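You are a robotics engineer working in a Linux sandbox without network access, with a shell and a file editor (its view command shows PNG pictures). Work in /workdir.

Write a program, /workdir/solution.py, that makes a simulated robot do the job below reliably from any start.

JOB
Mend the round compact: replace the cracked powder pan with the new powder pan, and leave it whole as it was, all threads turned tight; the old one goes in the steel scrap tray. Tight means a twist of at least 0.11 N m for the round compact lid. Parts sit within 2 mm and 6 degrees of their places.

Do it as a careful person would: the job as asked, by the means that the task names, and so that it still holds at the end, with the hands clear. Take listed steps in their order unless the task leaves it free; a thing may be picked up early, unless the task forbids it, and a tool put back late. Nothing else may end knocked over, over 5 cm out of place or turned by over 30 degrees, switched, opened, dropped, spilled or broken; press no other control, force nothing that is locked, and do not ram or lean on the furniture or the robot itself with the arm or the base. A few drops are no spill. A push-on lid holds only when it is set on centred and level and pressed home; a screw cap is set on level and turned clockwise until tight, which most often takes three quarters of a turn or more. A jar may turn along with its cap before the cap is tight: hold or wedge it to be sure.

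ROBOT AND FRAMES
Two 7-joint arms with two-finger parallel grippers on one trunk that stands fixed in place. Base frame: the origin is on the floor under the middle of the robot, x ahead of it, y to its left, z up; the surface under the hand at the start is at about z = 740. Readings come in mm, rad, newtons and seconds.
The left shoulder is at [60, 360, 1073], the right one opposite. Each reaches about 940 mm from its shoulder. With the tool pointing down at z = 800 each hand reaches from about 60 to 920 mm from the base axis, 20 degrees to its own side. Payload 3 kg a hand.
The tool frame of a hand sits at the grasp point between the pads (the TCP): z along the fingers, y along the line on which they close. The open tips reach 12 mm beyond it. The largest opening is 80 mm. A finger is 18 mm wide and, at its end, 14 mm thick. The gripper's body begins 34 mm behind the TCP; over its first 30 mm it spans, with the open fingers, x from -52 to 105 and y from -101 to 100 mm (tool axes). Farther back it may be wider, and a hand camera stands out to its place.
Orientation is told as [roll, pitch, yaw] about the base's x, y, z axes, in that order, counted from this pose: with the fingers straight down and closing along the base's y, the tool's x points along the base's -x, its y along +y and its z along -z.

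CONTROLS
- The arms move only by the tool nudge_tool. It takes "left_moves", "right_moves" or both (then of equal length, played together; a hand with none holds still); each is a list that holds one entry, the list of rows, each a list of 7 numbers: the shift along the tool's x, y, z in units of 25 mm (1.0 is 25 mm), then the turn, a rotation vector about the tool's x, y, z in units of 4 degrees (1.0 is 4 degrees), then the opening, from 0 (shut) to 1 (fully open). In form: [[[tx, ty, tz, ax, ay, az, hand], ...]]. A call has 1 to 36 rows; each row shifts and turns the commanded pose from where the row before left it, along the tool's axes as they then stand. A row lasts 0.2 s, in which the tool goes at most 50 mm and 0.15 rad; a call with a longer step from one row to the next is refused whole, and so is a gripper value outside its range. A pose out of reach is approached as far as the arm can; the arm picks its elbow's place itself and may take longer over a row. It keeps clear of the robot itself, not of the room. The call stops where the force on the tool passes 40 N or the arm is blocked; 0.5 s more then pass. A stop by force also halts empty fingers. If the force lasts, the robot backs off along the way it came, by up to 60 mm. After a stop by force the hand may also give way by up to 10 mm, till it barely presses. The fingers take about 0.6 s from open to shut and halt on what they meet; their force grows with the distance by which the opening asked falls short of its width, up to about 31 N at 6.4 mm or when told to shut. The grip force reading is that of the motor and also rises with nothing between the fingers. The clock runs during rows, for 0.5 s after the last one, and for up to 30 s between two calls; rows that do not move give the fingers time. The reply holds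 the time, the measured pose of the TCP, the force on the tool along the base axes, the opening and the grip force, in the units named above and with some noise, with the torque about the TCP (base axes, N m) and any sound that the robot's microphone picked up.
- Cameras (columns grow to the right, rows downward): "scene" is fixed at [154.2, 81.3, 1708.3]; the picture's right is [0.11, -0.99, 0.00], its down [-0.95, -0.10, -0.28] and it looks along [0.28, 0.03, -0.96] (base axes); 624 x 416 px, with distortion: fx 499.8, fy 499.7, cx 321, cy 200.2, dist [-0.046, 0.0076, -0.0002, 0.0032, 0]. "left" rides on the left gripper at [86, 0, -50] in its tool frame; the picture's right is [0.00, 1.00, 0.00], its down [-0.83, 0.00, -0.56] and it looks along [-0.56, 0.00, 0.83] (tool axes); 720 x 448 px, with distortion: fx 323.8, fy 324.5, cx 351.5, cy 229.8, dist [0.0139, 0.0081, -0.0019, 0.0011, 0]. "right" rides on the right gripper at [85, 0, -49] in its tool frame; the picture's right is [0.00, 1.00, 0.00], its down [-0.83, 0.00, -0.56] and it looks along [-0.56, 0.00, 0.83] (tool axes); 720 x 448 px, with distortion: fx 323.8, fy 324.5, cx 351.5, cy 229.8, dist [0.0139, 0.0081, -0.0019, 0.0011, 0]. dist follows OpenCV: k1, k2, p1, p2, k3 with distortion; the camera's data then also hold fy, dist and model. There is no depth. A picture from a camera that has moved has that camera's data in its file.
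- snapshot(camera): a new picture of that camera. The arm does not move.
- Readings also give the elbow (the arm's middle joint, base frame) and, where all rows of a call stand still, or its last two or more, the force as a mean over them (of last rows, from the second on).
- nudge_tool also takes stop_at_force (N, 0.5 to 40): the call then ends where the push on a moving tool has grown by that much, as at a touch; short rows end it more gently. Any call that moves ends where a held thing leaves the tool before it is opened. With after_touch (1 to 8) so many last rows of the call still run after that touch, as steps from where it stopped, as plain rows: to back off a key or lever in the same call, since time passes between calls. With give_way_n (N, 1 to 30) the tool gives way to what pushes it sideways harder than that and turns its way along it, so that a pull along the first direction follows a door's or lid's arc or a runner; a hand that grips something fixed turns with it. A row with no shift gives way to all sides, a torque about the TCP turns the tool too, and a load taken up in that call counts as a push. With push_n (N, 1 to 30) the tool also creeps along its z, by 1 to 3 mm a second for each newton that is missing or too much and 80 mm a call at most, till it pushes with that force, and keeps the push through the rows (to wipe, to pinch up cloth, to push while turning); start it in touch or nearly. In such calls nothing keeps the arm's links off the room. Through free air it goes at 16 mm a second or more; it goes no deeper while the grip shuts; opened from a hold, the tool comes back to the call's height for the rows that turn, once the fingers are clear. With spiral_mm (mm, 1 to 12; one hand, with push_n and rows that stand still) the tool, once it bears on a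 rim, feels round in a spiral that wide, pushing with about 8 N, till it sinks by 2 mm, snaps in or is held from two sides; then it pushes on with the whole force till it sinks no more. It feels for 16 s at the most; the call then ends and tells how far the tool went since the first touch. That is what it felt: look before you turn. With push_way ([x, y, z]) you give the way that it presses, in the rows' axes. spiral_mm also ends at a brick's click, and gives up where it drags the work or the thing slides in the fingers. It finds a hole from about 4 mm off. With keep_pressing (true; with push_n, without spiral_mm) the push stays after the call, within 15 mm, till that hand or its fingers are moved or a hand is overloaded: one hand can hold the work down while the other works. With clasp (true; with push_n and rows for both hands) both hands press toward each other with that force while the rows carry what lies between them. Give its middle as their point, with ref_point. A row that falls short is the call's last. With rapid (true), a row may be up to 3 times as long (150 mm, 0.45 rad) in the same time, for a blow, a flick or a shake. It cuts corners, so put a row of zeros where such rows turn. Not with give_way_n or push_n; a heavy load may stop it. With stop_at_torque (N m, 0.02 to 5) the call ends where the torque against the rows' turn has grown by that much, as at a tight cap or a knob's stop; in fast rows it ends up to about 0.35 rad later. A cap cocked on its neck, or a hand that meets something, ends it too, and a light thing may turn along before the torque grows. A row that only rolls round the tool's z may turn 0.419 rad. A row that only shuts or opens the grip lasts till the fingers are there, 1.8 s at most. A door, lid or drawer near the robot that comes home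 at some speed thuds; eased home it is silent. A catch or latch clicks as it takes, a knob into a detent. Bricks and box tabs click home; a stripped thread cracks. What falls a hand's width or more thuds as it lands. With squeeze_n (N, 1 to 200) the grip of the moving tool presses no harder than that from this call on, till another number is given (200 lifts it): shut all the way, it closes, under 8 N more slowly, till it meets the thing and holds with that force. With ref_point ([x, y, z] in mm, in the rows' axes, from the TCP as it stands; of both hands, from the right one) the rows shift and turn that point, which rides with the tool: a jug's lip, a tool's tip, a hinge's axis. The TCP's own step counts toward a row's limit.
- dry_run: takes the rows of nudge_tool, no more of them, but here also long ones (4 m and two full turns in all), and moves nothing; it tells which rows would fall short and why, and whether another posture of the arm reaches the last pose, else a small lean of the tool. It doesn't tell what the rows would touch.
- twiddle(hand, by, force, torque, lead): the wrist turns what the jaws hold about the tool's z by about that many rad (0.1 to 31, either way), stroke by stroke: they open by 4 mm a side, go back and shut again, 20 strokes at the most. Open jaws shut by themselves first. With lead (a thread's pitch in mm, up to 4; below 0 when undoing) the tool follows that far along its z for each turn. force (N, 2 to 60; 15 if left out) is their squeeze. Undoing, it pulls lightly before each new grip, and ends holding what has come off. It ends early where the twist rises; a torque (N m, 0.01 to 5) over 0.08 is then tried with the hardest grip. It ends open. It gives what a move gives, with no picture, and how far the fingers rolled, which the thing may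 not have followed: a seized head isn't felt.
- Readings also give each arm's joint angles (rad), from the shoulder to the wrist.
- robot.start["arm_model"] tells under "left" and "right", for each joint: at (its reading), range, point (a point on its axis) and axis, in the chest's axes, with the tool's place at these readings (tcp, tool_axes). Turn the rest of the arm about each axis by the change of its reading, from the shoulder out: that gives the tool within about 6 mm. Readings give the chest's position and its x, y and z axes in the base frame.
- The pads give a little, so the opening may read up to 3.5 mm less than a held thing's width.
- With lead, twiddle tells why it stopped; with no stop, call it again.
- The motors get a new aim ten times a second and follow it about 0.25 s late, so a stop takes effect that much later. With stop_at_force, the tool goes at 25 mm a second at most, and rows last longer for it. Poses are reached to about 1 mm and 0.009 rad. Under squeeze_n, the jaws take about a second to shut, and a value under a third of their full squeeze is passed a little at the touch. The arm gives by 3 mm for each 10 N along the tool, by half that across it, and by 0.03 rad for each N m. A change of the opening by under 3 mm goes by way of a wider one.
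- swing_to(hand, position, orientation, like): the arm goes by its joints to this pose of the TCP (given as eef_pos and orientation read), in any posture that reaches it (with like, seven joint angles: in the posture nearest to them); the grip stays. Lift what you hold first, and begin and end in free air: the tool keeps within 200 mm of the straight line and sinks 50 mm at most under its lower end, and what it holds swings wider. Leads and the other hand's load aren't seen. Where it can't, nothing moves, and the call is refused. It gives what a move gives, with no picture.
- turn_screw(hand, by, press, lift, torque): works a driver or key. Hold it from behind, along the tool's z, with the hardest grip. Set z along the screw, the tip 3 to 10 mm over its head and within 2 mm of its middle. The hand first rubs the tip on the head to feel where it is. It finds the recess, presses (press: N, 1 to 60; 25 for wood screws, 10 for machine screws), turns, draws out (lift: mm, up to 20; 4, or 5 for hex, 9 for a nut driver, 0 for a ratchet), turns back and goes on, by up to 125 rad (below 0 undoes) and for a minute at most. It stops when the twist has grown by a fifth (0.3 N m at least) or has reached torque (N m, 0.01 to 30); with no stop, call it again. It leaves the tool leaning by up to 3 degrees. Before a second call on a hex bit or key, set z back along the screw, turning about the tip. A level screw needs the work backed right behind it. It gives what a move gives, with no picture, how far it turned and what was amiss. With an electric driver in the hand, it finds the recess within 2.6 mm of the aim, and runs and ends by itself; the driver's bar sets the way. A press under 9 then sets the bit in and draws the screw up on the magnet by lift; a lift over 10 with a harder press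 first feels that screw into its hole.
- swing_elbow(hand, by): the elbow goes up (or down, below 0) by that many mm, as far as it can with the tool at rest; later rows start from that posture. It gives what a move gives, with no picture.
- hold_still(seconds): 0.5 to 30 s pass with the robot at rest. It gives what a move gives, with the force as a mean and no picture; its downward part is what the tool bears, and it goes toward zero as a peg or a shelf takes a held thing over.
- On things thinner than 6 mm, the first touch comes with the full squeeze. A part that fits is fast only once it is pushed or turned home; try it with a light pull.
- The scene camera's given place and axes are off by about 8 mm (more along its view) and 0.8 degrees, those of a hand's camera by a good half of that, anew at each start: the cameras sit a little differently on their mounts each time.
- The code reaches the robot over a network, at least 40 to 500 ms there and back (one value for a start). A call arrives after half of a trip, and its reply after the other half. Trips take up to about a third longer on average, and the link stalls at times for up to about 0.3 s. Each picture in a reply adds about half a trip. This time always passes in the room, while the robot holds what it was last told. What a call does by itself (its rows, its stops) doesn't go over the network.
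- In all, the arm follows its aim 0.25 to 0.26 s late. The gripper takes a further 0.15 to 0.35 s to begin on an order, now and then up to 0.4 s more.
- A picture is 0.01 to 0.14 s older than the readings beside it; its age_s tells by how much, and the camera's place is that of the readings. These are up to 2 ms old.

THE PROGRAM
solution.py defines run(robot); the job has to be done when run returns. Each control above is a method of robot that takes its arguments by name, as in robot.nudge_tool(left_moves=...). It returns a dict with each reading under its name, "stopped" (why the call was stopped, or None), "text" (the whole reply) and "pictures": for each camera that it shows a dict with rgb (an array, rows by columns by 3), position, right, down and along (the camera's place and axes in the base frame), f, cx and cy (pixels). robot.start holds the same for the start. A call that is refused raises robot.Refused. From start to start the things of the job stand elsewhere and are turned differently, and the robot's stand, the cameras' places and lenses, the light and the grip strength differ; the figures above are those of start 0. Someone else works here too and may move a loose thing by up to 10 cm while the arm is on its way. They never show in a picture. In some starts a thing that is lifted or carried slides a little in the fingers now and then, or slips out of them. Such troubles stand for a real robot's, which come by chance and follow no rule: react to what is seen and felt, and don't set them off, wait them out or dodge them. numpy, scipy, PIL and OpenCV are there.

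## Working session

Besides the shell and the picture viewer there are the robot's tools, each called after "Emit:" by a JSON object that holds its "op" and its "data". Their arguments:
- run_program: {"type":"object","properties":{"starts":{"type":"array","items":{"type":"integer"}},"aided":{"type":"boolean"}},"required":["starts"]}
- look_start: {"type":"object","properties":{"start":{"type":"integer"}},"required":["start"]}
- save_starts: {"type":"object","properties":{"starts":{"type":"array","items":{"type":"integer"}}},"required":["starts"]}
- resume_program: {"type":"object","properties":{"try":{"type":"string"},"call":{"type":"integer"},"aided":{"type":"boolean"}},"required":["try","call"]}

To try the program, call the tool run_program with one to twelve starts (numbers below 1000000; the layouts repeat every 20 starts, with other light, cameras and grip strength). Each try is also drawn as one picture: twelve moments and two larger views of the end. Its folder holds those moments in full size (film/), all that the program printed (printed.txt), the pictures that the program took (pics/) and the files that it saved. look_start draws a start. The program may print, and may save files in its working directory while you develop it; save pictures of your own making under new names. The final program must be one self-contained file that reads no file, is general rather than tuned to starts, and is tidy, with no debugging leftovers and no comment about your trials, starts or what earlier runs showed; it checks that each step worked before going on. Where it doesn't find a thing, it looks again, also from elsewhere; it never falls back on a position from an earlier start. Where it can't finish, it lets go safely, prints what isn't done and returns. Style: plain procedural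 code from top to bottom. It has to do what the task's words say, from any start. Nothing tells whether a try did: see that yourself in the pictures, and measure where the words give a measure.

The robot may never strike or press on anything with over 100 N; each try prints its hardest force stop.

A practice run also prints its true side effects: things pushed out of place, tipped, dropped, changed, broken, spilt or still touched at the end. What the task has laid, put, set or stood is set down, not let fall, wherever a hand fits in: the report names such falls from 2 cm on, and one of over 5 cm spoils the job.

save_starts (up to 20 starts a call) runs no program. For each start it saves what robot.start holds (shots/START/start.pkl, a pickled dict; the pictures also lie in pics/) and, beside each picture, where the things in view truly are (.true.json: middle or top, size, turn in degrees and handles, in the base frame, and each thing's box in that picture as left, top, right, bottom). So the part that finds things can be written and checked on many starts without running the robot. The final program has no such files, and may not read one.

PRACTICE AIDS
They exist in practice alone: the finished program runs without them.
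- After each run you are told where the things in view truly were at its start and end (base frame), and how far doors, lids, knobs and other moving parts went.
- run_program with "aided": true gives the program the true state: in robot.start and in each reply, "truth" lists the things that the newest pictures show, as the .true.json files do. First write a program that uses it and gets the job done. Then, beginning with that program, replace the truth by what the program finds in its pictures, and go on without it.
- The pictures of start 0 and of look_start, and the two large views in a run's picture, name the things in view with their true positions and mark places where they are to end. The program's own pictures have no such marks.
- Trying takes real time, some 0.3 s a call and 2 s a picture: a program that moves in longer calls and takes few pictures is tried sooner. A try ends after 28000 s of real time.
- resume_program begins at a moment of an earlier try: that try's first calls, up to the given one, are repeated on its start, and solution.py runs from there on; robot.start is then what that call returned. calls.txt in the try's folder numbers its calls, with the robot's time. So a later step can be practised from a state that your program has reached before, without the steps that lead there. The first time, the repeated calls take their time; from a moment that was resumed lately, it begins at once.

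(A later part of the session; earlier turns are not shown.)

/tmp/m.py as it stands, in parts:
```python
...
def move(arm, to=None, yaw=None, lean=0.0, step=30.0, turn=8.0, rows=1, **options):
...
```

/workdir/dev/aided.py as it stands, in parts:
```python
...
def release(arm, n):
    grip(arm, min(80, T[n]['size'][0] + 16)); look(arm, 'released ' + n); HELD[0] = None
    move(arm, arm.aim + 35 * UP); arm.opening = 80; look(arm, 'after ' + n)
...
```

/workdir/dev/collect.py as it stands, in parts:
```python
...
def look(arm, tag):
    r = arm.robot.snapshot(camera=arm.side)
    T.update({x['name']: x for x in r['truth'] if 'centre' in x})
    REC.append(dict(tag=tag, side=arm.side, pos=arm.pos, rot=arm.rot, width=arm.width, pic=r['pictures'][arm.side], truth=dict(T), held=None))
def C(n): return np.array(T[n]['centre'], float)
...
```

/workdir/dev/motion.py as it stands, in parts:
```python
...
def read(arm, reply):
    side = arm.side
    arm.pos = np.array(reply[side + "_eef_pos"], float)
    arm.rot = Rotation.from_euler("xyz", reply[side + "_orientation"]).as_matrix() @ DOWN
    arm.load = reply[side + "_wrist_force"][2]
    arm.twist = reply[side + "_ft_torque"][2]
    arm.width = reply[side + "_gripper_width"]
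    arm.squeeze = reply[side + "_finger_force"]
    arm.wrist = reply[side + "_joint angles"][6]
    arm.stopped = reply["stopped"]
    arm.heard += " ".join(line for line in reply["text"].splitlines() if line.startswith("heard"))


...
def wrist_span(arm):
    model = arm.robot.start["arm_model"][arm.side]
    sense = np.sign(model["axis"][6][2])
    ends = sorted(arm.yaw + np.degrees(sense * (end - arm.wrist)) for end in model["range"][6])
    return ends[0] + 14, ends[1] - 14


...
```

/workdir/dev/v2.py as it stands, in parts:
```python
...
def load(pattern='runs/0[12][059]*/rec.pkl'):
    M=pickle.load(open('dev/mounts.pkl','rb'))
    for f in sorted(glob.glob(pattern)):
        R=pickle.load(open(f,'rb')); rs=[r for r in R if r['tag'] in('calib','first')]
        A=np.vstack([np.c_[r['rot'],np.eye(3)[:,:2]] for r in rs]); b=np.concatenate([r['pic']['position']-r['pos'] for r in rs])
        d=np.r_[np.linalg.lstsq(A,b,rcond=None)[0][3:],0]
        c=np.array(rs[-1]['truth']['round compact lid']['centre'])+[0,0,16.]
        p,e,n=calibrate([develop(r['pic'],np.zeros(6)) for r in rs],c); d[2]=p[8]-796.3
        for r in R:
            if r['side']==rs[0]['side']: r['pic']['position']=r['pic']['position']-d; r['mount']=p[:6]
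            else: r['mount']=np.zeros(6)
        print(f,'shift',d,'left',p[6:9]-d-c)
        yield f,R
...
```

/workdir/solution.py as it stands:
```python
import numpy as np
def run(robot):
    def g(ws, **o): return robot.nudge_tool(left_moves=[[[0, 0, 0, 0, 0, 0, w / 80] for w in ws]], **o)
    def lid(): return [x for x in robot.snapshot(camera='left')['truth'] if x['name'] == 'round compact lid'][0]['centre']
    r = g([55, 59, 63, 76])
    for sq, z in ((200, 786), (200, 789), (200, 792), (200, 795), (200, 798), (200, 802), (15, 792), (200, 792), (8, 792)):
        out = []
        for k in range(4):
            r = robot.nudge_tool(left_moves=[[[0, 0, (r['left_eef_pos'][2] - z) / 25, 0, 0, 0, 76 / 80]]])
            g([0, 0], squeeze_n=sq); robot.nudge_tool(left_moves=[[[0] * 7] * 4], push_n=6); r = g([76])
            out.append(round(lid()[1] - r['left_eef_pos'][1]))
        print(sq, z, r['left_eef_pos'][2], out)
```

View /workdir/pics/v.png

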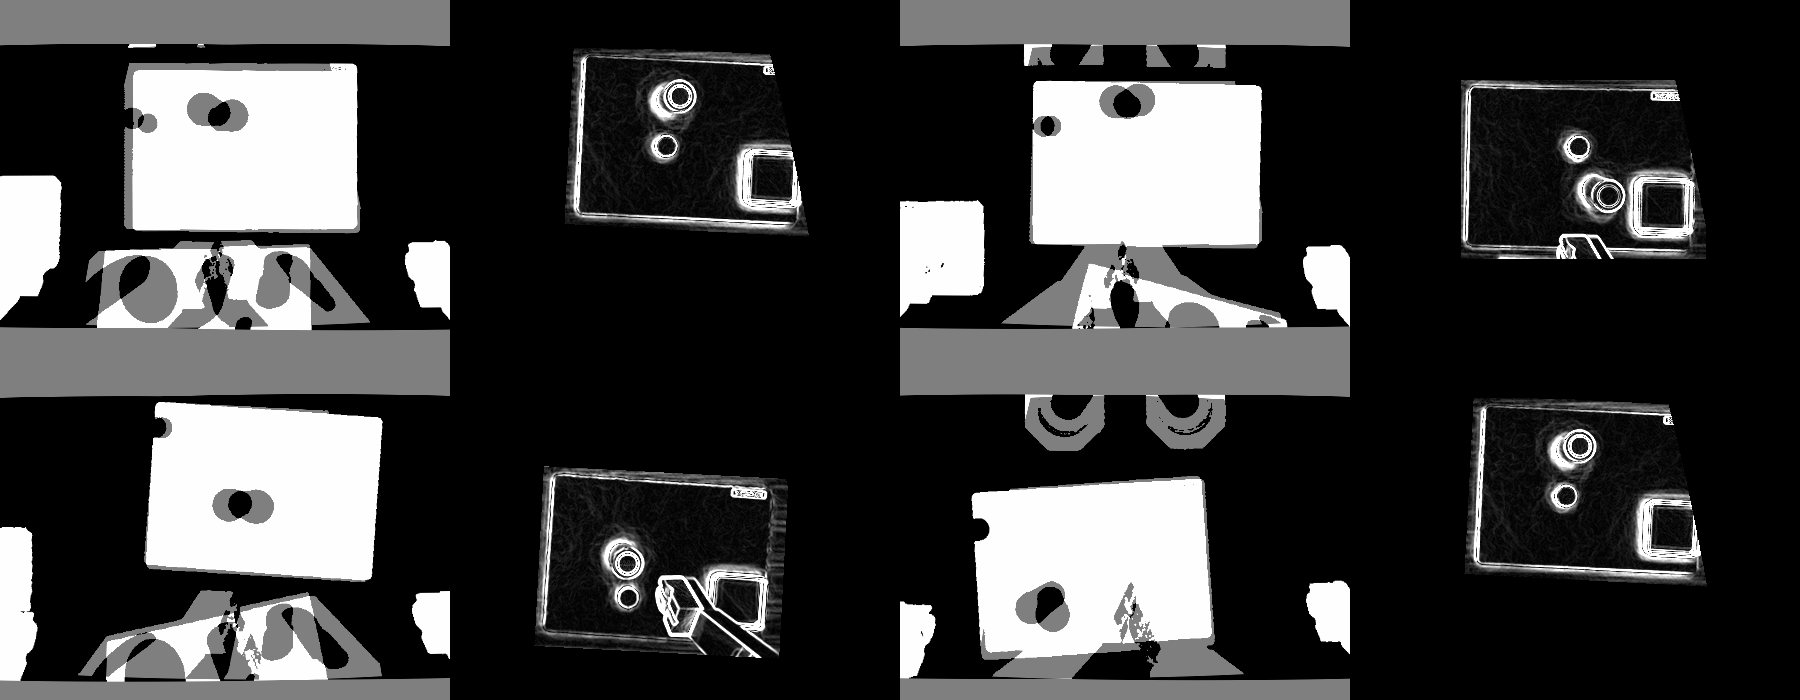

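```bash
cd /workdir; cat > dev/main.py <<'E'
"""Mend the round compact: swap its cracked powder pan for the new one.

One hand does the work and finds everything with its own camera. The lid is turned with the
fingertips pressed on its top, so that the same press holds the loose base on the board.
Lengths are in mm, angles in degrees, forces in N. A part's place is the middle of its foot.
"""
from collections import namedtuple
from types import SimpleNamespace

import cv2
import numpy as np
from scipy.optimize import least_squares
from scipy.spatial.transform import Rotation

# seat: height of the foot in the whole compact; grip: TCP over the foot;
# rim: radius and height of the circle that is measured in pictures (the lid's gold ring).
Part = namedtuple("Part", "colour radius height seat grip rim")
PARTS = {
    "base": Part("purple", 29.0, 17.0, 0.0, 15.0, (29.1, 11.5)),
    "cracked pan": Part("peach", 20.0, 13.0, 12.0, 18.8, (19.4, 13.0)),
    "new pan": Part("peach", 20.0, 13.0, 12.0, 18.8, (19.4, 13.0)),
    "bezel": Part("gold", 25.0, 13.0, 17.0, 14.5, (24.9, 13.2)),
    "puff": Part("pink", 21.0, 11.0, 27.0, 16.5, (21.1, 9.3)),
    "lid": Part("purple", 29.5, 32.3, 12.0, 24.0, (19.2, 32.3)),
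}
# Hue, its tolerance and full saturation, with the board taken as neutral grey.
COLOURS = {"purple": (-6, 26, 0.42), "pink": (24, 18, 0.26), "peach": (55, 10, 0.5), "gold": (68, 11, 0.5)}
TABLE, BOARD_THICKNESS, BOARD_HALF = 740.0, 12.0, (165.0, 230.0)
TRAY_HALF, TRAY_FLOOR, TRAY_RIM = (55.0, 55.0), 4.0, 13.0
THREAD_RISE, THREAD_TURN = 3.75, 540.0
TIGHT = 0.15  # N m, with a margin over the 0.11 that is asked

TIP = 12.0  # fingertips beyond the TCP
GIVE = 0.3  # mm that the arm yields for each N along the tool
REACH = 790.0  # from the shoulder, level, with the tool pointing down
HOVER = 70.0  # TCP over the board when the empty hand travels
BEYOND = 55.0  # with the TCP this far past a thing, the camera looks nearly straight down on it
DOWN = np.diag([-1.0, 1.0, -1.0])
UP = np.array([0.0, 0.0, 1.0])
WAYS = np.array([[np.cos(a), np.sin(a), 0.0] for a in np.radians(np.arange(0, 360, 5))])
CELL = 2.5
PLAN = np.mgrid[150:860:CELL, -450:450:CELL, 0:1].transpose(1, 2, 3, 0)[:, :, 0]


class Mishap(Exception):
    """A check failed; the step is begun again."""


def check(holds, otherwise):
    if not holds:
        raise Mishap(otherwise)


def wrap(angle, period=360.0):
    return (angle + period / 2) % period - period / 2


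def apart(a, b):
    return np.linalg.norm(a[..., :2] - b[..., :2], axis=-1)


def at_height(point, z):
    return np.array([point[0], point[1], z])


# ---------------------------------------------------------------- moving

def attitude(yaw, lean=0.0):
    return Rotation.from_euler("yz", [lean, yaw], degrees=True).as_matrix() @ DOWN


def new_arm(robot, side):
    start, model = robot.start, robot.start["arm_model"][side]
    arm = SimpleNamespace(
        robot=robot, side=side, outward=1 if side == "left" else -1, opening=80.0, held=None, heard="",
        shoulder=np.add(start["chest position"], np.dot(model["point"][0], start["chest axes"])),
        sense=np.sign(model["axis"][6][2]), wrist_range=np.degrees(model["range"][6]),
        yaw=0.0, wrist=np.degrees(start[side + "_joint angles"][6]), mount=np.zeros(6), bias=np.zeros(3))
    read(arm, start)
    return arm


def read(arm, reply):
    side = arm.side
    angles = np.degrees(reply[side + "_orientation"])
    wrist = np.degrees(reply[side + "_joint angles"][6])
    rough = arm.yaw + arm.sense * (wrist - arm.wrist)
    arm.yaw, arm.lean, arm.wrist = rough + wrap(angles[2] - rough), angles[1], wrist
    arm.rot = Rotation.from_euler("xyz", angles, degrees=True).as_matrix() @ DOWN
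    arm.pos = np.array(reply[side + "_eef_pos"], float)
    arm.load = reply[side + "_wrist_force"][2]
    arm.twist = reply[side + "_ft_torque"][2]
    arm.width = reply[side + "_gripper_width"]
    arm.heard += " ".join(line for line in reply["text"].splitlines() if line.startswith("heard"))


def holding(arm, name):
    return -4.0 < arm.width - 2 * PARTS[name].radius < 1.0


def nudge(arm, rows, **options):
    """Play rows of shifts and turns; True if they ran to their end."""
    rows = [[*map(float, row), arm.opening / 80] for row in rows]
    for first in range(0, len(rows), 36):
        reply = arm.robot.nudge_tool(**{arm.side + "_moves": [rows[first:first + 36]]}, **options)
        read(arm, reply)
        check(not arm.held or holding(arm, arm.held), f"the {arm.held} slipped in the fingers or out of them")
        if reply["stopped"]:
            return False
    return True


def stay(arm, rows=1, **options):
    return nudge(arm, np.zeros((rows, 6)), **options)


def shift(arm, by, step=5.0, **options):
    count = max(1, int(np.ceil(np.linalg.norm(by) / step)))
    return nudge(arm, [[*(arm.rot.T @ by / count / 25), 0, 0, 0]] * count, **options)


def roll(arm, by, step, **options):
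    """Turn about the vertical, anticlockwise from above for a positive angle."""
    count = int(np.ceil(abs(by) / step))
    return nudge(arm, [[0, 0, 0, 0, 0, -by / count / 4]] * count, **options)


def fly(arm, to, yaw=None, lean=0.0):
    """Go through free air in a straight line, starting and ending gently."""
    way, turn, tip = np.subtract(to, arm.pos), 0.0 if yaw is None else yaw - arm.yaw, lean - arm.lean
    steps = max(np.linalg.norm(way) / (18 if arm.held else 30), np.hypot(turn, tip) / 7, 1.5)
    share = (1 - np.cos(np.linspace(0, np.pi, int(np.ceil(steps * np.pi / 2)) + 1))) / 2
    frames = [arm.rot] + [attitude(arm.yaw + turn * s, arm.lean + tip * s) for s in share[1:]]
    rows = [[*(a.T @ way * s / 25), *Rotation.from_matrix(a.T @ b).as_rotvec(degrees=True) / 4]
            for a, b, s in zip(frames, frames[1:], np.diff(share))]
    check(nudge(arm, rows), "the arm was stopped on its way")


def travel(arm, to, yaw=None, lean=0.0):
    """Rise first, cross over, sink last."""
    if to[2] > arm.pos[2] + 3:
        fly(arm, at_height(arm.pos, to[2]), lean=arm.lean)
    if to[2] < arm.pos[2] - 30:
        fly(arm, at_height(to, arm.pos[2]), yaw, lean)
    fly(arm, to, yaw, lean)


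def settle(arm, to):
    """Work off what the joints' friction leaves of a move."""
    for _ in range(8):
        if apart(to, arm.pos) < 0.6 and abs(to[2] - arm.pos[2]) < 0.7:
            return
        shift(arm, 0.8 * (to - arm.pos))
    check(np.linalg.norm(to - arm.pos) < 2.0, "the arm doesn't reach its aim")


def sink(arm, to):
    check(shift(arm, to - arm.pos, step=3.0, stop_at_force=4), "something is in the hand's way")
    settle(arm, to)


def touch(arm, lowest):
    check(not shift(arm, (lowest - arm.pos[2]) * UP, step=1.25, stop_at_force=2.5), "the hand met nothing below")


def ease(arm):
    if arm.load > 2:
        shift(arm, GIVE * arm.load * UP)


def let_go(arm, opening):
    """Open by stages, so that no pad drags the part along."""
    width, arm.held = arm.width, None
    ease(arm)
    for stage in (width - 2, width + 2, width + 6, opening):
        arm.opening = float(np.clip(stage, 0, 80))
        stay(arm)


def wrist_span(arm):
    low, high = sorted(arm.yaw + arm.sense * (arm.wrist_range - arm.wrist))
    return low + 14, high - 14


# ---------------------------------------------------------------- seeing

def look(arm):
    """Take a picture and balance it on its commonest pale tint, which is the board's."""
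    picture = arm.robot.snapshot(camera=arm.side)["pictures"][arm.side]
    rgb = cv2.GaussianBlur(picture["rgb"].astype(np.float32), (0, 0), 0.8) + 2
    some = rgb[::3, ::3].reshape(-1, 3)
    tints = np.log(some[:, [0, 2]] / some[:, 1:2])
    counts = cv2.GaussianBlur(np.histogram2d(*tints.T, bins=40, range=[[-0.25, 0.25]] * 2)[0], (0, 0), 1.5)
    common = (np.array(np.unravel_index(counts.argmax(), counts.shape)) + 0.5) / 80 - 0.25
    red, green, blue = cv2.split(rgb / np.median(some[abs(tints - common).max(1) < 0.04], axis=0))
    light, chroma = (red + green + blue) / 3, (red - green) + 1j * (red + green - 2 * blue) / 3 ** 0.5
    view = SimpleNamespace(picture=picture, light=light, yellow=chroma.imag, tint=chroma / light)
    pose_camera(view, arm.mount, arm.bias)
    return view


def pose_camera(view, mount, bias):
    axes = np.transpose([view.picture[key] for key in ("right", "down", "along")])
    view.eye = view.picture["position"] - bias + axes @ mount[:3]
    view.axes = axes @ Rotation.from_rotvec(mount[3:], degrees=True).as_matrix()


def sample(view, image, points, unseen=0.0):
    """The image's values where these points of the room appear in it."""
    lens = view.picture
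    x, y, depth = np.moveaxis((points - view.eye) @ view.axes, -1, 0)
    x, y = x / np.maximum(depth, 1), y / np.maximum(depth, 1)
    k1, k2, p1, p2, k3 = lens["dist"]
    s = np.minimum(x * x + y * y, 4)
    radial = 1 + s * (k1 + s * (k2 + s * k3))
    column = lens["cx"] + lens["f"] * (x * radial + 2 * p1 * x * y + p2 * (s + 2 * x * x))
    row = lens["cy"] + lens["fy"] * (y * radial + p1 * (s + 2 * y * y) + 2 * p2 * x * y)
    return cv2.remap(image.astype(np.float32), column.astype(np.float32), row.astype(np.float32),
                     cv2.INTER_LINEAR, borderValue=unseen)


def colour(view, name, most=1.0):
    hue, tolerance, saturation = COLOURS[PARTS[name].colour]
    off = abs(np.angle(view.tint * np.exp(-1j * np.radians(hue)), deg=True))
    return np.clip(abs(view.tint) / saturation, 0, most) * np.clip(2 - 2 * off / tolerance, 0, 1)


def walls(view, name, places, ways, radius):
    """Where a part's own colour runs on down a wall that faces the camera."""
    return ((places - view.eye) @ ways.T + radius < 0) & (PARTS[name].colour != "peach")


def match(view, name, places):
    """Of many places, the one where the part's outline stands out best, and how well (0 to 1)."""
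    part, ways, image = PARTS[name], WAYS[::3], colour(view, name)
    radius, height = (part.radius, part.height - 2) if name == "lid" else part.rim
    heights = np.where(walls(view, name, places, ways, radius), 0.0, height)
    outline = places[:, None] + radius * ways + heights[..., None] * UP
    scores = (sample(view, image, outline - 2.5 * ways) - sample(view, image, outline + 2.5 * ways)).mean(1)
    return scores.max(), places[scores.argmax()]


def rim_points(view, name, place, reach):
    """Where the part's rim crosses each spoke from its supposed middle; NaN where it isn't seen."""
    radius, height = PARTS[name].rim
    circle, steps = place + height * UP + radius * WAYS, np.arange(-reach - 1.25, reach + 1.3, 0.25)
    image = view.yellow if name == "lid" else colour(view, name, most=1.4)
    profile = sample(view, image, circle[:, None] + WAYS[:, None] * steps[:, None], np.nan)
    inner, middle, outer = profile[:, :-10], profile[:, 5:-5], profile[:, 10:]
    edge = np.nan_to_num(5 * np.minimum(middle - inner, middle - outer) if name == "lid" else inner - outer)
    near_peak = abs(np.arange(edge.shape[1]) - edge.argmax(1)[:, None]) < 7
    weights = np.clip(edge - 0.5 * edge.max(1, keepdims=True), 0, None) * near_peak
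    offsets = weights @ steps[5:-5] / (weights.sum(1) + 1e-9)
    seen = (edge.max(1) > 0.3) & ((name == "lid") | ~walls(view, name, place, WAYS, radius))
    return circle + WAYS * np.where(seen, offsets, np.nan)[:, None]


def rim_rays(view, name, place, reach):
    points = rim_points(view, name, place, reach)
    return (points[~np.isnan(points[:, 0])] - view.eye) @ view.axes


def misses(view, name, rays, place):
    radius, height = PARTS[name].rim
    ways = rays @ view.axes.T
    return apart(view.eye + ways * (place[2] + height - view.eye[2]) / ways[:, 2:], place) - radius


def fit(view, name, guess, free=2):
    """The place that puts the rim on its edges, moving the first `free` coordinates; else None."""
    place = np.array(guess, float)
    for reach in (6, 3, 1.5):
        rays = rim_rays(view, name, place, reach)
        if len(rays) < 14:
            return None
        place[:free] = least_squares(lambda p: misses(view, name, rays, np.r_[p, place[free:]]),
                                     place[:free], loss="cauchy", f_scale=0.4).x
    return place if np.sum(abs(misses(view, name, rays, place)) < 0.6) >= 14 else None


def inset(points, box):
    """How far points lie inside a rectangle, given as middle, yaw and half sizes."""
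    middle, yaw, half = box
    along = (points[..., :2] - middle[:2]) @ attitude(yaw)[:2, :2]
    return (half - abs(along)).min(-1)


def best_box(evidence, half, inner, outer, yaws):
    """The rectangle in a plan with most evidence in one band of insets and least in another."""
    size = int((np.hypot(*half) - outer[0]) / CELL)
    cells = np.mgrid[-size:size + 1, -size:size + 1].transpose(1, 2, 0) * CELL
    found = []
    for yaw in yaws:
        depth = inset(cells, (np.zeros(2), yaw, half))
        pro, contra = [(depth > low) & (depth < high) for low, high in (inner, outer)]
        scores = cv2.filter2D(evidence, -1, pro / pro.sum() - contra / contra.sum(), borderType=cv2.BORDER_CONSTANT)
        found.append((scores.max(), (PLAN.reshape(-1, 3)[scores.argmax()], yaw, half)))
    return max(found, key=lambda entry: entry[0])


def spot_tray(view, bench):
    light = np.log(sample(view, view.light, PLAN + (bench.top + TRAY_RIM) * UP, np.nan))
    lines = np.clip(np.nan_to_num(np.hypot(*np.gradient(light))) / 0.1, 0, 1) * (inset(PLAN, bench.board) > -15)
    return best_box(lines.astype(np.float32), TRAY_HALF, (-2, 11), (-17, -7), range(0, 90, 4))


# ---------------------------------------------------------------- finding

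def survey(arms):
    """Find the board, the compact, the new pan and the tray from high up, with both cameras."""
    for ahead, height in ((480, 1070), (400, 1120), (560, 1120)):
        views = []
        for arm in arms:
            fly(arm, [ahead, 190 * arm.outward, height], 0, 24)
            views.append(look(arm))
        top = TABLE + BOARD_THICKNESS
        grey = sum(sample(view, np.where(abs(view.tint) < 0.15, 1, -1), PLAN + top * UP) for view in views)
        board_score, board = best_box(grey.clip(-1, 1), BOARD_HALF, (0, 40), (-25, 0), range(-90, 90, 3))
        bench = SimpleNamespace(top=top, board=board, at={})
        tray_score, bench.tray = max((spot_tray(view, bench) for view in views), key=lambda entry: entry[0])
        places = PLAN[inset(PLAN, board) > 0] + top * UP
        lid_score, lid = max((match(view, "lid", places + PARTS["lid"].seat * UP) for view in views),
                             key=lambda entry: entry[0])
        pan_score, pan = max((match(view, "new pan", places) for view in views), key=lambda entry: entry[0])
        if board_score > 1.0 and min(tray_score, lid_score, pan_score) > 0.3:
            bench.at = {name: at_height(lid, top + part.seat) for name, part in PARTS.items()}
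            bench.at["new pan"] = pan
            return bench
    raise Mishap("the board, the compact, the new pan and the tray weren't all seen")


def in_base(bench, name):
    return apart(bench.at[name], bench.at["base"]) < 10


def note(bench, name, place):
    """Record a part's place. Parts that are stacked move as one."""
    old = bench.at[name]
    if apart(old, place) > 3 and abs(old[2] - place[2]) < 6:
        for other, there in bench.at.items():
            if apart(there, old) < 10:
                bench.at[other] = at_height(there + place - old, there[2])
    bench.at[name] = np.array(place)


def spot(view, bench, name, within):
    """Look for a part near its last place, on each level where it may lie; None if it isn't there."""
    last, part = bench.at[name], PARTS[name]
    places = PLAN[(apart(PLAN, last) < within) & (inset(PLAN, bench.board) > -20)]
    for other, there in bench.at.items():
        if PARTS[other].colour == part.colour and apart(there, last) > 35:
            places = places[apart(places, there) > 25]
    levels = [last[2], bench.top, bench.top + part.seat]
    if not len(places):
        return None
    score, guess = max((match(view, name, places + z * UP) for z in set(levels)), key=lambda entry: entry[0])
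    place = fit(view, name, guess, free=3) if score > 0.4 else None
    if place is None:
        return guess if score > 0.6 and name != "lid" else None
    for z in levels:
        if abs(z - place[2]) < 2.5:
            return fit(view, name, at_height(place, z))
    return place


def clear_yaw(arm, bench, name, place):
    """The smallest turn of the hand that leaves room for the fingers and keeps the arm within reach."""
    def cost(yaw):
        frame = attitude(yaw)
        spread = np.outer([-1, 1], PARTS[name].radius + np.array([15, 25, 35])).ravel()
        fingers = place + spread[:, None] * frame[:, 1]
        gaps = [apart(fingers, there).min() - PARTS[other].radius for other, there in bench.at.items()
                if other != name and apart(there, place) > 10]
        gaps.append(abs(inset(fingers, bench.tray)).min() + 5)
        stretch = apart(place - BEYOND * frame[:, 0], arm.shoulder) - REACH
        return max(0, 18 - min(gaps)) + max(0, stretch) + abs(yaw) / 100
    return min(-arm.outward * np.arange(-30, 151, 15), key=cost)


def look_down(arm, place, yaw, height):
    travel(arm, at_height(place - BEYOND * attitude(yaw)[:, 0], height), yaw)
    return look(arm)


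def find(arm, bench, name):
    """Measure a part's place from right above it, with an empty hand; search the board if it is gone."""
    lookouts = [(bench.at[name], 0, 200), (bench.board[0], 0, 300), (bench.board[0], -90 * arm.outward, 300)]
    for _ in range(8):
        last = bench.at[name]
        view = look_down(arm, last, clear_yaw(arm, bench, name, last), bench.top + HOVER)
        place = spot(view, bench, name, 14)
        if place is not None and apart(place, last) < 14:
            note(bench, name, place)
            return place, view
        place = spot(view, bench, name, 140)
        while place is None and lookouts:
            over, yaw, height = lookouts.pop(0)
            travel(arm, at_height(over, bench.top + height), yaw, 20)
            place = spot(look(arm), bench, name, 600)
        if place is None:
            break
        note(bench, name, place)
    raise Mishap(f"the {name} wasn't found")


def find_tray(arm, bench):
    for over, height in ((bench.tray[0], 130), (bench.tray[0], 200), (bench.board[0], 300), (None, 130)):
        over = bench.tray[0] if over is None else over
        travel(arm, at_height(over, bench.top + height), 0, 10)
        score, tray = spot_tray(look(arm), bench)
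        if score > 0.3:
            bench.tray = tray
            if apart(tray[0], over) < 30:
                return at_height(tray[0], bench.top + TRAY_FLOOR)
    raise Mishap("the scrap tray wasn't found")


def calibrate(arm, bench):
    """Solve for how the camera sits on the hand, from views of the lid's ring; then feel the lid's height."""
    views, rays, tools = [], [], []
    for yaw, lean, ahead, aside, height in ((0, 0, 0, 0, 150), (0, 22, 0, 0, 100), (0, 0, 40, 35, 75),
                                            (90, 0, 0, -35, 75), (170, 0, 30, 0, 80), (90, -12, 30, 0, 85)):
        yaw *= -arm.outward
        travel(arm, at_height(bench.at["lid"] + attitude(yaw) @ [-ahead, aside, 0], bench.top + height), yaw, lean)
        view = look(arm)
        place = spot(view, bench, "lid", 40)
        if place is None:
            find(arm, bench, "lid")
            raise Mishap("the compact wasn't where it had been")
        if not views:
            note(bench, "lid", at_height(place, bench.at["lid"][2]))
        views.append(view)
        rays.append(rim_rays(view, "lid", place, 2))
        tools.append((arm.rot, view.picture["position"] - arm.pos))
    # The camera's given place and the tool's reading differ by a small constant in the base frame.
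    terms = np.vstack([np.c_[rot, np.eye(3)[:, :2]] for rot, _ in tools])
    bias = np.append(np.linalg.lstsq(terms, np.concatenate([arm_to_eye for _, arm_to_eye in tools]), rcond=None)[0][3:], 0)

    def errors(unknown):
        for view in views:
            pose_camera(view, unknown[:6], bias)
        return [misses(view, "lid", ray, unknown[6:]) for view, ray in zip(views, rays)]

    best = least_squares(lambda unknown: np.concatenate(errors(unknown)), np.r_[np.zeros(6), bench.at["lid"]],
                         loss="soft_l1", f_scale=0.2).x
    check(max(np.median(abs(error)) for error in errors(best)) < 0.35, "the views of the compact don't agree")
    felt = feel_top(arm, "lid", best[6:], arm.yaw, 26) - PARTS["lid"].height
    check(abs(felt - best[8]) < 4, "the lid wasn't felt where it was seen")
    arm.mount, arm.bias, bench.top = best[:6], bias + (best[8] - felt) * UP, felt - PARTS["lid"].seat
    bench.at = {name: at_height(there, bench.top) if name == "new pan" else
                at_height(best[6:], bench.top + PARTS[name].seat) for name, there in bench.at.items()}


# ---------------------------------------------------------------- handling

def feel_top(arm, name, place, yaw, opening):
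    """Stand the fingertips on a part's top; gives the height of that top."""
    contact = place + (PARTS[name].height + TIP) * UP
    arm.opening = opening
    travel(arm, at_height(place, max(arm.pos[2], contact[2] + 12)), yaw)
    sink(arm, contact + 5 * UP)
    touch(arm, contact[2] - 6)
    return arm.pos[2] - TIP


def carrying_height(arm, bench):
    tallest = max(there[2] + PARTS[name].height for name, there in bench.at.items() if name != arm.held)
    return tallest + 6 + arm.offset[2]


def pick(arm, bench, name):
    part = PARTS[name]
    place, _ = find(arm, bench, name)
    arm.opening = 2 * part.radius + 16
    travel(arm, at_height(place, arm.pos[2]), clear_yaw(arm, bench, name, place))
    settle(arm, at_height(place, arm.pos[2]))
    sink(arm, place + part.grip * UP)
    before, arm.opening, arm.heard = arm.pos, 0.0, ""
    if name == "bezel" and in_base(bench, name):
        # Barely shut, the tips slide down to the base's neck and hold the base while the bezel is pulled.
        stay(arm, squeeze_n=3)
        stay(arm, 10, push_n=14)
        stay(arm, 2, squeeze_n=200)
        shift(arm, (GIVE * arm.load + 3) * UP, step=2.5)
        place = place + 2 * UP
    else:
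        stay(arm, squeeze_n=200)
    check(holding(arm, name), f"the fingers closed to {arm.width:.0f} mm, which isn't the {name}")
    arm.offset = (arm.rot.T @ (place - arm.pos)) * [1, 0, 1]
    arm.gripped = look(arm)
    arm.gripped.place = arm.pos + arm.rot @ arm.offset
    seen = fit(arm.gripped, name, arm.gripped.place)
    print("in hand", name, None if seen is None else (arm.rot.T @ (seen - arm.gripped.place)).round(1))
    check(seen is None or apart(seen, arm.gripped.place) < 4, f"the {name} isn't in the middle of the fingers")
    arm.held = name
    fly(arm, at_height(before, carrying_height(arm, bench)))


def has_slid(arm):
    """Compare the held part's rim with the picture from when it was gripped."""
    then, now = arm.gripped, look(arm)
    now.eye, now.axes = then.eye, then.axes
    before, after = (rim_points(view, arm.held, then.place, 3) for view in (then, now))
    seen = ~np.isnan(before[:, 0])
    same = apart(before, after)[seen] < 0.8
    print("slid?", arm.held, seen.sum(), same.sum())
    return same.sum() < 0.5 * seen.sum()


def carry(arm, bench, place, yaw):
    """Bring the held part over a place; gives the TCP's position for setting it there."""
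    goal = place - attitude(yaw) @ arm.offset
    travel(arm, at_height(goal, carrying_height(arm, bench)), yaw)
    return goal


def release(arm, bench, spare=16):
    """Open, see that the part stayed between the pads, and rise."""
    name = arm.held
    bench.at[name] = place = arm.pos + arm.rot @ arm.offset
    for _ in range(3):
        let_go(arm, 2 * PARTS[name].radius + spare)
        score, seen = match(look(arm), name, place + np.outer(np.arange(-10, 11), arm.rot[:, 1]))
        print("released", name, round(float(score), 2), apart(seen, place).round())
        if apart(seen, place) < spare / 2 - 1:
            break
        arm.opening = 0.0
        stay(arm)
    else:
        let_go(arm, 80)
    fly(arm, at_height(arm.pos, bench.top + HOVER))


def free_place(arm, bench, avoid):
    """A roomy place on the board near the base."""
    room = [apart(PLAN, there) - 30 for name, there in bench.at.items() if name != arm.held]
    room += [apart(PLAN, there) for there in avoid]
    room += [-inset(PLAN, bench.tray), inset(PLAN, bench.board) + 10, REACH - apart(PLAN, arm.shoulder)]
    worth = np.minimum(np.min(room, axis=0), 72) - 0.12 * apart(PLAN, bench.at["base"])
    return at_height(PLAN.reshape(-1, 3)[worth.argmax()], bench.top)


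def park(arm, bench):
    avoid = []
    for _ in range(3):
        place = free_place(arm, bench, avoid)
        goal = carry(arm, bench, place, clear_yaw(arm, bench, arm.held, place))
        if shift(arm, goal + 9 * UP - arm.pos, step=3.0, stop_at_force=4):
            touch(arm, goal[2] - 10)
            release(arm, bench)
            return
        avoid.append(place)
    raise Mishap(f"there is no free place for the {arm.held}")


def recover(arm, bench):
    """After a mishap: set down what is still held, open and rise."""
    name = arm.held
    if name and holding(arm, name):
        park(arm, bench)
    if arm.held:
        bench.at[name] = at_height(arm.pos, bench.top)
    if arm.width < 75:
        let_go(arm, max(arm.width + 12, 26))
    fly(arm, at_height(arm.pos, max(arm.pos[2], bench.top + HOVER)), lean=arm.lean)


# ---------------------------------------------------------------- the steps of the job

def stand_on_lid(arm, bench, end):
    """Put the fingertips on the lid with the wrist at one end of its span; gives the turn that is free."""
    place, _ = find(arm, bench, "lid")
    check(in_base(bench, "lid"), "the lid isn't on the base")
    fly(arm, at_height(place, arm.pos[2]))
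    span = wrist_span(arm)
    feel_top(arm, "lid", place, span[end], 26)
    return span[1] - span[0]


def lid_rise(arm, bench):
    """With the fingertips on the lid: how far it stands over its closed height."""
    foot = arm.pos[2] - TIP - PARTS["lid"].height
    bench.at["lid"] = at_height(arm.pos, foot)
    return foot - bench.top - PARTS["lid"].seat


def unscrew(arm, bench):
    turned = 0.0
    for _ in range(5):
        free, begun = stand_on_lid(arm, bench, 0), arm.yaw
        if lid_rise(arm, bench) < 0.6:
            stay(arm, 4, push_n=26)
            roll(arm, 36, 6, push_n=26)
        roll(arm, begun + free - arm.yaw, 14, push_n=16)
        turned += arm.yaw - begun
        rise = lid_rise(arm, bench)
        print("unscrew", round(turned), round(rise, 1))
        ease(arm)
        if turned > THREAD_TURN + 40 and rise > THREAD_RISE - 0.8:
            return
    raise Mishap("the lid doesn't come up")


def lift_out(arm, bench, name, below):
    """Pick a part; if it was in the base, see that what lay under it stayed behind."""
    pick(arm, bench, name)
    if in_base(bench, name):
        view = look_down(arm, bench.at[below], arm.yaw, arm.pos[2])
        place = spot(view, bench, below, 140)
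        if place is None:
            goal = carry(arm, bench, bench.at[name], arm.yaw)
            touch(arm, goal[2] - 10)
            release(arm, bench)
            raise Mishap(f"the {below} wasn't seen to stay behind")
        bench.at[name] = at_height(arm.pos, bench.top)
        note(bench, below, place)


def take_off(arm, bench, name, below):
    find(arm, bench, name)
    if apart(bench.at[name], bench.at["base"]) > 75:
        return
    if name == "lid" and in_base(bench, name):
        unscrew(arm, bench)
    lift_out(arm, bench, name, below)
    park(arm, bench)


def scrap(arm, bench, name, below):
    place = find_tray(arm, bench)
    lift_out(arm, bench, name, below)
    goal = carry(arm, bench, place, clear_yaw(arm, bench, name, place))
    sink(arm, goal + 7 * UP)
    touch(arm, goal[2] - 8)
    release(arm, bench, spare=10)
    find(arm, bench, name)
    find_tray(arm, bench)
    check(inset(bench.at[name], bench.tray) > 22, f"the {name} doesn't lie in the tray")


def seat(arm, bench, name, below, force):
    """Set a part on the one below it and press it home."""
    find(arm, bench, below)
    check(in_base(bench, below), f"the {below} isn't in the base")
    pick(arm, bench, name)
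    yaw = clear_yaw(arm, bench, name, bench.at[below])
    for _ in range(3):
        last = bench.at[below]
        view = look_down(arm, last, yaw, carrying_height(arm, bench))
        place = spot(view, bench, below, 14)
        place = spot(view, bench, below, 140) if place is None else place
        check(place is not None, f"the {below} wasn't seen")
        note(bench, below, place)
        if apart(place, last) < 14:
            break
    if name == "lid":
        ring = fit(view, "bezel", at_height(place, bench.top + PARTS["bezel"].seat))
        place = place if ring is None or apart(ring, place) > 2.5 else ring
    level = bench.top + PARTS[name].seat + (THREAD_RISE if name == "lid" else 0)
    goal = carry(arm, bench, at_height(place, level), yaw)
    clear = bench.at[below][2] + PARTS[below].height + 4 + arm.offset[2]
    settle(arm, at_height(goal, arm.pos[2]))
    sink(arm, at_height(goal, clear))
    check(not has_slid(arm), f"the {name} has slid in the fingers")
    arm.heard = ""
    touch(arm, goal[2] - 6)
    print("touched", name, (arm.pos - goal).round(1))
    stay(arm, 6, push_n=force)
    proud = arm.pos[2] - goal[2]
    print("pressed", name, (arm.pos - goal).round(1), arm.heard)
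    if proud > 1.5:
        ease(arm)
        raise Mishap(f"the {name} stands {proud:.1f} mm too high")
    release(arm, bench)
    bench.at[name] = at_height(bench.at[name], level)


def put_in(arm, bench, name, below, force):
    seat(arm, bench, name, below, force)
    place, view = find(arm, bench, name)
    check(in_base(bench, name) and abs(place[2] - bench.top - PARTS[name].seat) < 2.5, f"the {name} isn't in its seat")
    if name == "bezel":
        check("snap" in arm.heard, "the bezel didn't snap on")
    else:
        holder = fit(view, below, at_height(place, bench.at[below][2]))
        print("centred", name, None if holder is None else (place - holder).round(1))
        check(holder is not None and apart(place, holder) < 1.7, f"the {name} is off centre")


def close(arm, bench):
    find(arm, bench, "lid")
    if in_base(bench, "lid"):
        unscrew(arm, bench)
        lift_out(arm, bench, "lid", "puff")
        park(arm, bench)
    seat(arm, bench, "lid", "puff", 6)
    for _ in range(5):
        free = stand_on_lid(arm, bench, 1)
        lowest = arm.yaw - free
        stay(arm, 3, push_n=12)
        runs_on = roll(arm, 45 - free, 9, push_n=12, stop_at_torque=0.08)
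        print("screw", round(arm.yaw - lowest), round(lid_rise(arm, bench), 1))
        if not runs_on:
            for force in (24, 30):
                stay(arm, 4, push_n=force)
                rise = lid_rise(arm, bench)
                check(rise < 1.0, f"the lid jams {rise:.1f} mm too high")
                stopped = not roll(arm, -20, 1.5, push_n=force, stop_at_torque=TIGHT)
                print("tight", force, stopped, arm.twist, round(arm.yaw - lowest), round(rise, 1))
                if stopped:
                    ease(arm)
                    return
        lid_rise(arm, bench)
        ease(arm)
    raise Mishap("the lid doesn't get tight")


def attempt(arm, bench, step, details):
    for left in (4, 3, 2, 1, 0):
        try:
            return step(arm, bench, *details)
        except (Mishap, arm.robot.Refused) as trouble:
            print(f"Mishap: {trouble}.")
            for _ in range(3):
                try:
                    recover(arm, bench)
                    break
                except (Mishap, arm.robot.Refused) as more:
                    print(f"Mishap: {more}.")
            check(left and not arm.held, trouble)


def run(robot):
    steps = [("measure the compact", calibrate),
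             ("take off the lid", take_off, "lid", "puff"),
             ("take out the puff", take_off, "puff", "bezel"),
             ("take off the bezel", take_off, "bezel", "cracked pan"),
             ("put the cracked pan in the tray", scrap, "cracked pan", "base"),
             ("put in the new pan", put_in, "new pan", "base", 6),
             ("snap on the bezel", put_in, "bezel", "new pan", 14),
             ("put in the puff", put_in, "puff", "bezel", 3),
             ("screw the lid tight", close)]
    arms = [new_arm(robot, side) for side in ("left", "right")]
    try:
        bench = survey(arms)
        things = np.array([bench.at["base"], bench.at["new pan"], bench.tray[0]])
        arm, idle = sorted(arms, key=lambda one: apart(things, one.shoulder).max())
        fly(idle, [380, 480 * idle.outward, 1070], 0)
        while steps:
            _, step, *details = steps[0]
            attempt(arm, bench, step, details)
            steps.pop(0)
        travel(arm, at_height(arm.pos, bench.top + 150))
        print("The compact is mended and the cracked pan is in the scrap tray.")
    except (Mishap, robot.Refused) as trouble:
        print(f"Stopped: {trouble}. Not done: {', '.join(step[0] for step in steps) or 'lifting the hand clear'}.")
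E
cat > dev/trace.py <<'E'


# ======== development trace
import pickle, sys as _sys
_log = open("trace.txt", "w"); _rec = []; _T = {}
_print = print
def print(*a):
    _print(*a, file=_log, flush=True)
    if str(a[0]).startswith(("Mishap", "Stopped", "The compact", "tight")): _print(*a)
class _Robot:
    def __init__(self, robot): self.r = robot; self.start = robot.start; self.Refused = robot.Refused; self.n = 0
    def who(self):
        f = _sys._getframe(2); names = []
        while f and f.f_code.co_name not in ("attempt", "run"): names.append(f.f_code.co_name); f = f.f_back
        return ">".join(n for n in names[::-1] if n != "nudge")
    def nudge_tool(self, **k):
        self.n += 1; rep = self.r.nudge_tool(**k); side = "left" if "left_moves" in k else "right"; self.last = rep
        extra = [l[:110] for l in rep["text"].split("\n") if not l.startswith(("left_", "right_", "chest", "time_s", "right joints", "left joints"))]
        _print("  ", self.n, self.who(), rep["time_s"], rep[side + "_eef_pos"], round(np.degrees(rep[side + "_orientation"][2])), "F", rep[side + "_wrist_force"], "T", rep[side + "_ft_torque"][2], "w", rep[side + "_gripper_width"], rep[side + "_finger_force"], *extra, file=_log, flush=True)
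        return rep
    def snapshot(self, camera):
        self.n += 1; rep = self.r.snapshot(camera=camera)
        now = {x["name"]: x for x in rep.get("truth") or [] if "centre" in x and ("pan" in x["name"] or "round" in x["name"] or x["name"] in ("gold bezel", "powder puff", "steel scrap tray"))}
        for k, x in now.items():
            if k not in _T or np.linalg.norm(np.subtract(x["centre"], _T[k]["centre"])) > 1.8 or x["tilt"] != _T[k]["tilt"]:
                _print("      truth", k, x["centre"], "tilt", x["tilt"], file=_log)
        _T.update(now); p = dict(rep["pictures"][camera]); p["rgb"] = cv2.imencode(".png", p["rgb"])[1]
        _rec.append(dict(n=self.n, tag=self.who(), side=camera, pic=p, truth=dict(_T), mount=_arms[camera].mount, bias=_arms[camera].bias, pos=_arms[camera].pos, rot=_arms[camera].rot, held=_arms[camera].held))
        _print("  ", self.n, self.who(), "picture", len(_rec) - 1, file=_log, flush=True)
        return rep
_arms = {}; _new_arm = new_arm; _note = note; _run = run
def new_arm(robot, side): _arms[side] = _new_arm(robot, side); return _arms[side]
def note(bench, name, place):
    t = [x for k, x in _T.items() if k.endswith(name.split()[-1]) and name.split()[0] in k]
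    _print("      note", name, place.round(1), "err", (place - [*t[0]["centre"][:2], t[0]["foot_top_z"][0]]).round(1) if t else "", file=_log); _note(bench, name, place)
def run(robot):
    try: _run(_Robot(robot))
    finally: pickle.dump(_rec, open("rec.pkl", "wb"))
E
cat dev/main.py dev/trace.py > solution.py; python3 -c "import solution"; rm -f trace.txt; wc -l dev/main.py
cat > dev/t7.py <<'E'
import sys,pickle,glob,time; sys.path.insert(0,'dev')
from main import *
import main
np.set_printoptions(precision=1,suppress=True,linewidth=200)
def view(r):
    rob=SimpleNamespace(snapshot=lambda camera:{'pictures':{camera:r['pic']}})
    return look(SimpleNamespace(robot=rob,side='left',mount=r['mount'],bias=np.zeros(3)))
N={'round compact lid':'lid','powder puff':'puff','gold bezel':'bezel','new powder pan':'new pan','cracked powder pan':'cracked pan'}
for f in sorted(glob.glob('/tmp/cal_01*.pkl')):
    R=pickle.load(open(f,'rb'))
    if f[-6:-4] in ('10','12','t8'): continue
    print(f)
    for i,r in enumerate(R):
        if r['tag'].startswith('gripped'):
            n=r['tag'][8:]; name=N[n]; t=r['truth'][n]; c=np.array([*t['centre'][:2],t['foot_top_z'][0]]); v=view(r); s=fit(v,name,c)
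            out=[name,None if s is None else r['rot'].T@(s-c)]
            for j in range(i+1,i+7):
                if R[j]['tag'] in('over '+n,'beyond '+n):
                    w=view(R[j]); w.eye,w.axes=v.eye,v.axes; a,b=rim_points(v,name,c,3),rim_points(w,name,c,3); seen=~np.isnan(a[:,0])
                    out+=[int(seen.sum()),int((apart(a,b)[seen]<.8).sum())]
                if R[j]['tag']=='released '+n:
                    t=R[j]['truth'][n]; c2=np.array([*t['centre'][:2],t['foot_top_z'][0]]); sc,p=match(view(R[j]),name,c2+np.outer(np.arange(-10,11),R[j]['rot'][:,1])); out+=['rel %.2f %.0f'%(sc,apart(p,c2))]; break
            print('  ',*out)
E
python3 dev/t7.py
```

```text
756 dev/main.py
/tmp/cal_015_start1.pkl
   lid [ 0.1 -0.4 -0. ] 72 50 72 49 rel 0.46 1
   puff [-0.3  0.1  0. ] 36 28 36 33 rel 0.87 1
   bezel [ 0.4 -0.1 -0. ] 43 2 43 3 rel 0.98 1
   cracked pan [-0.3  0.3  0. ] 72 61 72 71 rel 0.98 1
   new pan [ 0.2 -0.2 -0. ] 72 70 72 63 rel 0.97 2
   bezel [-2.   0.5  0. ] 43 40 43 35 rel 0.89 1
   puff [-1.7  0.1 -0. ] 37 36 37 33 rel 0.76 1
   lid [ 0.1 -0.  -0. ] 72 72 72 72 rel 0.29 0
/tmp/cal_019_start2.pkl
   lid [ 0.2 -0.1  0. ] 72 4 72 4 rel 0.34 2
   puff [-0.8 -0.5  0. ] 40 35 40 39 rel 0.88 1
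   bezel [-0.8 -0.6  0. ] 43 1 43 6 rel 0.98 0
   cracked pan [-0.4 -0.8  0. ] 72 64 72 71 rel 0.96 0
   new pan [ 0.4 -0.6  0. ] 72 66 72 64 rel 0.99 2
   bezel [ 0.2 -0.   0. ] 43 35 43 42 rel 0.84 0
   puff [-2.6 -0.1  0. ] 39 37 39 37 rel 0.81 0
   lid [ 0.  -0.4  0. ] 67 67 67 67 rel 0.34 1
/tmp/cal_019_start3.pkl
   lid [-0.8  0.3 -0. ] 72 21 72 20 rel 0.54 1
   puff [-1.9 -0.  -0. ] 38 36 38 17 rel 0.77 1
   bezel [-0.4 -0.4  0. ] 42 2 42 2 rel 0.99 1
   cracked pan [-0.6  0.1 -0. ] 72 31 72 28 rel 0.97 0
   new pan [-0.3 -0.   0. ] 72 71 72 66 rel 1.00 1
   bezel [-2.1  0.4  0. ] 43 41 43 31 rel 0.80 1
   puff [-2.7 -0.   0. ] 37 31 37 35 rel 0.87 0
   lid [ 0.5 -0.1  0. ] 67 67 67 67 rel 0.37 1
/tmp/cal_019_start4.pkl
   lid [-0.2  0.1 -0. ] 59 8 59 8 rel 0.34 2
   puff [-0.8  0.2  0. ] 38 33 38 33 rel 0.88 1
   bezel [-0.6  0.6  0. ] 43 1 43 2 rel 0.98 1
   cracked pan [-0.1 -0.4  0. ] 72 71 72 72 rel 0.97 1
   new pan [0.6 0.2 0. ] 72 66 72 63 rel 1.00 1
   bezel [-0.2 -0.7 -0. ] 43 38 43 43 rel 1.00 2
   puff [-2.1  0.1  0. ] 41 29 41 39 rel 0.88 1
   lid [-0.5 -0.1  0. ] 55 55 55 55 rel 0.36 0
```

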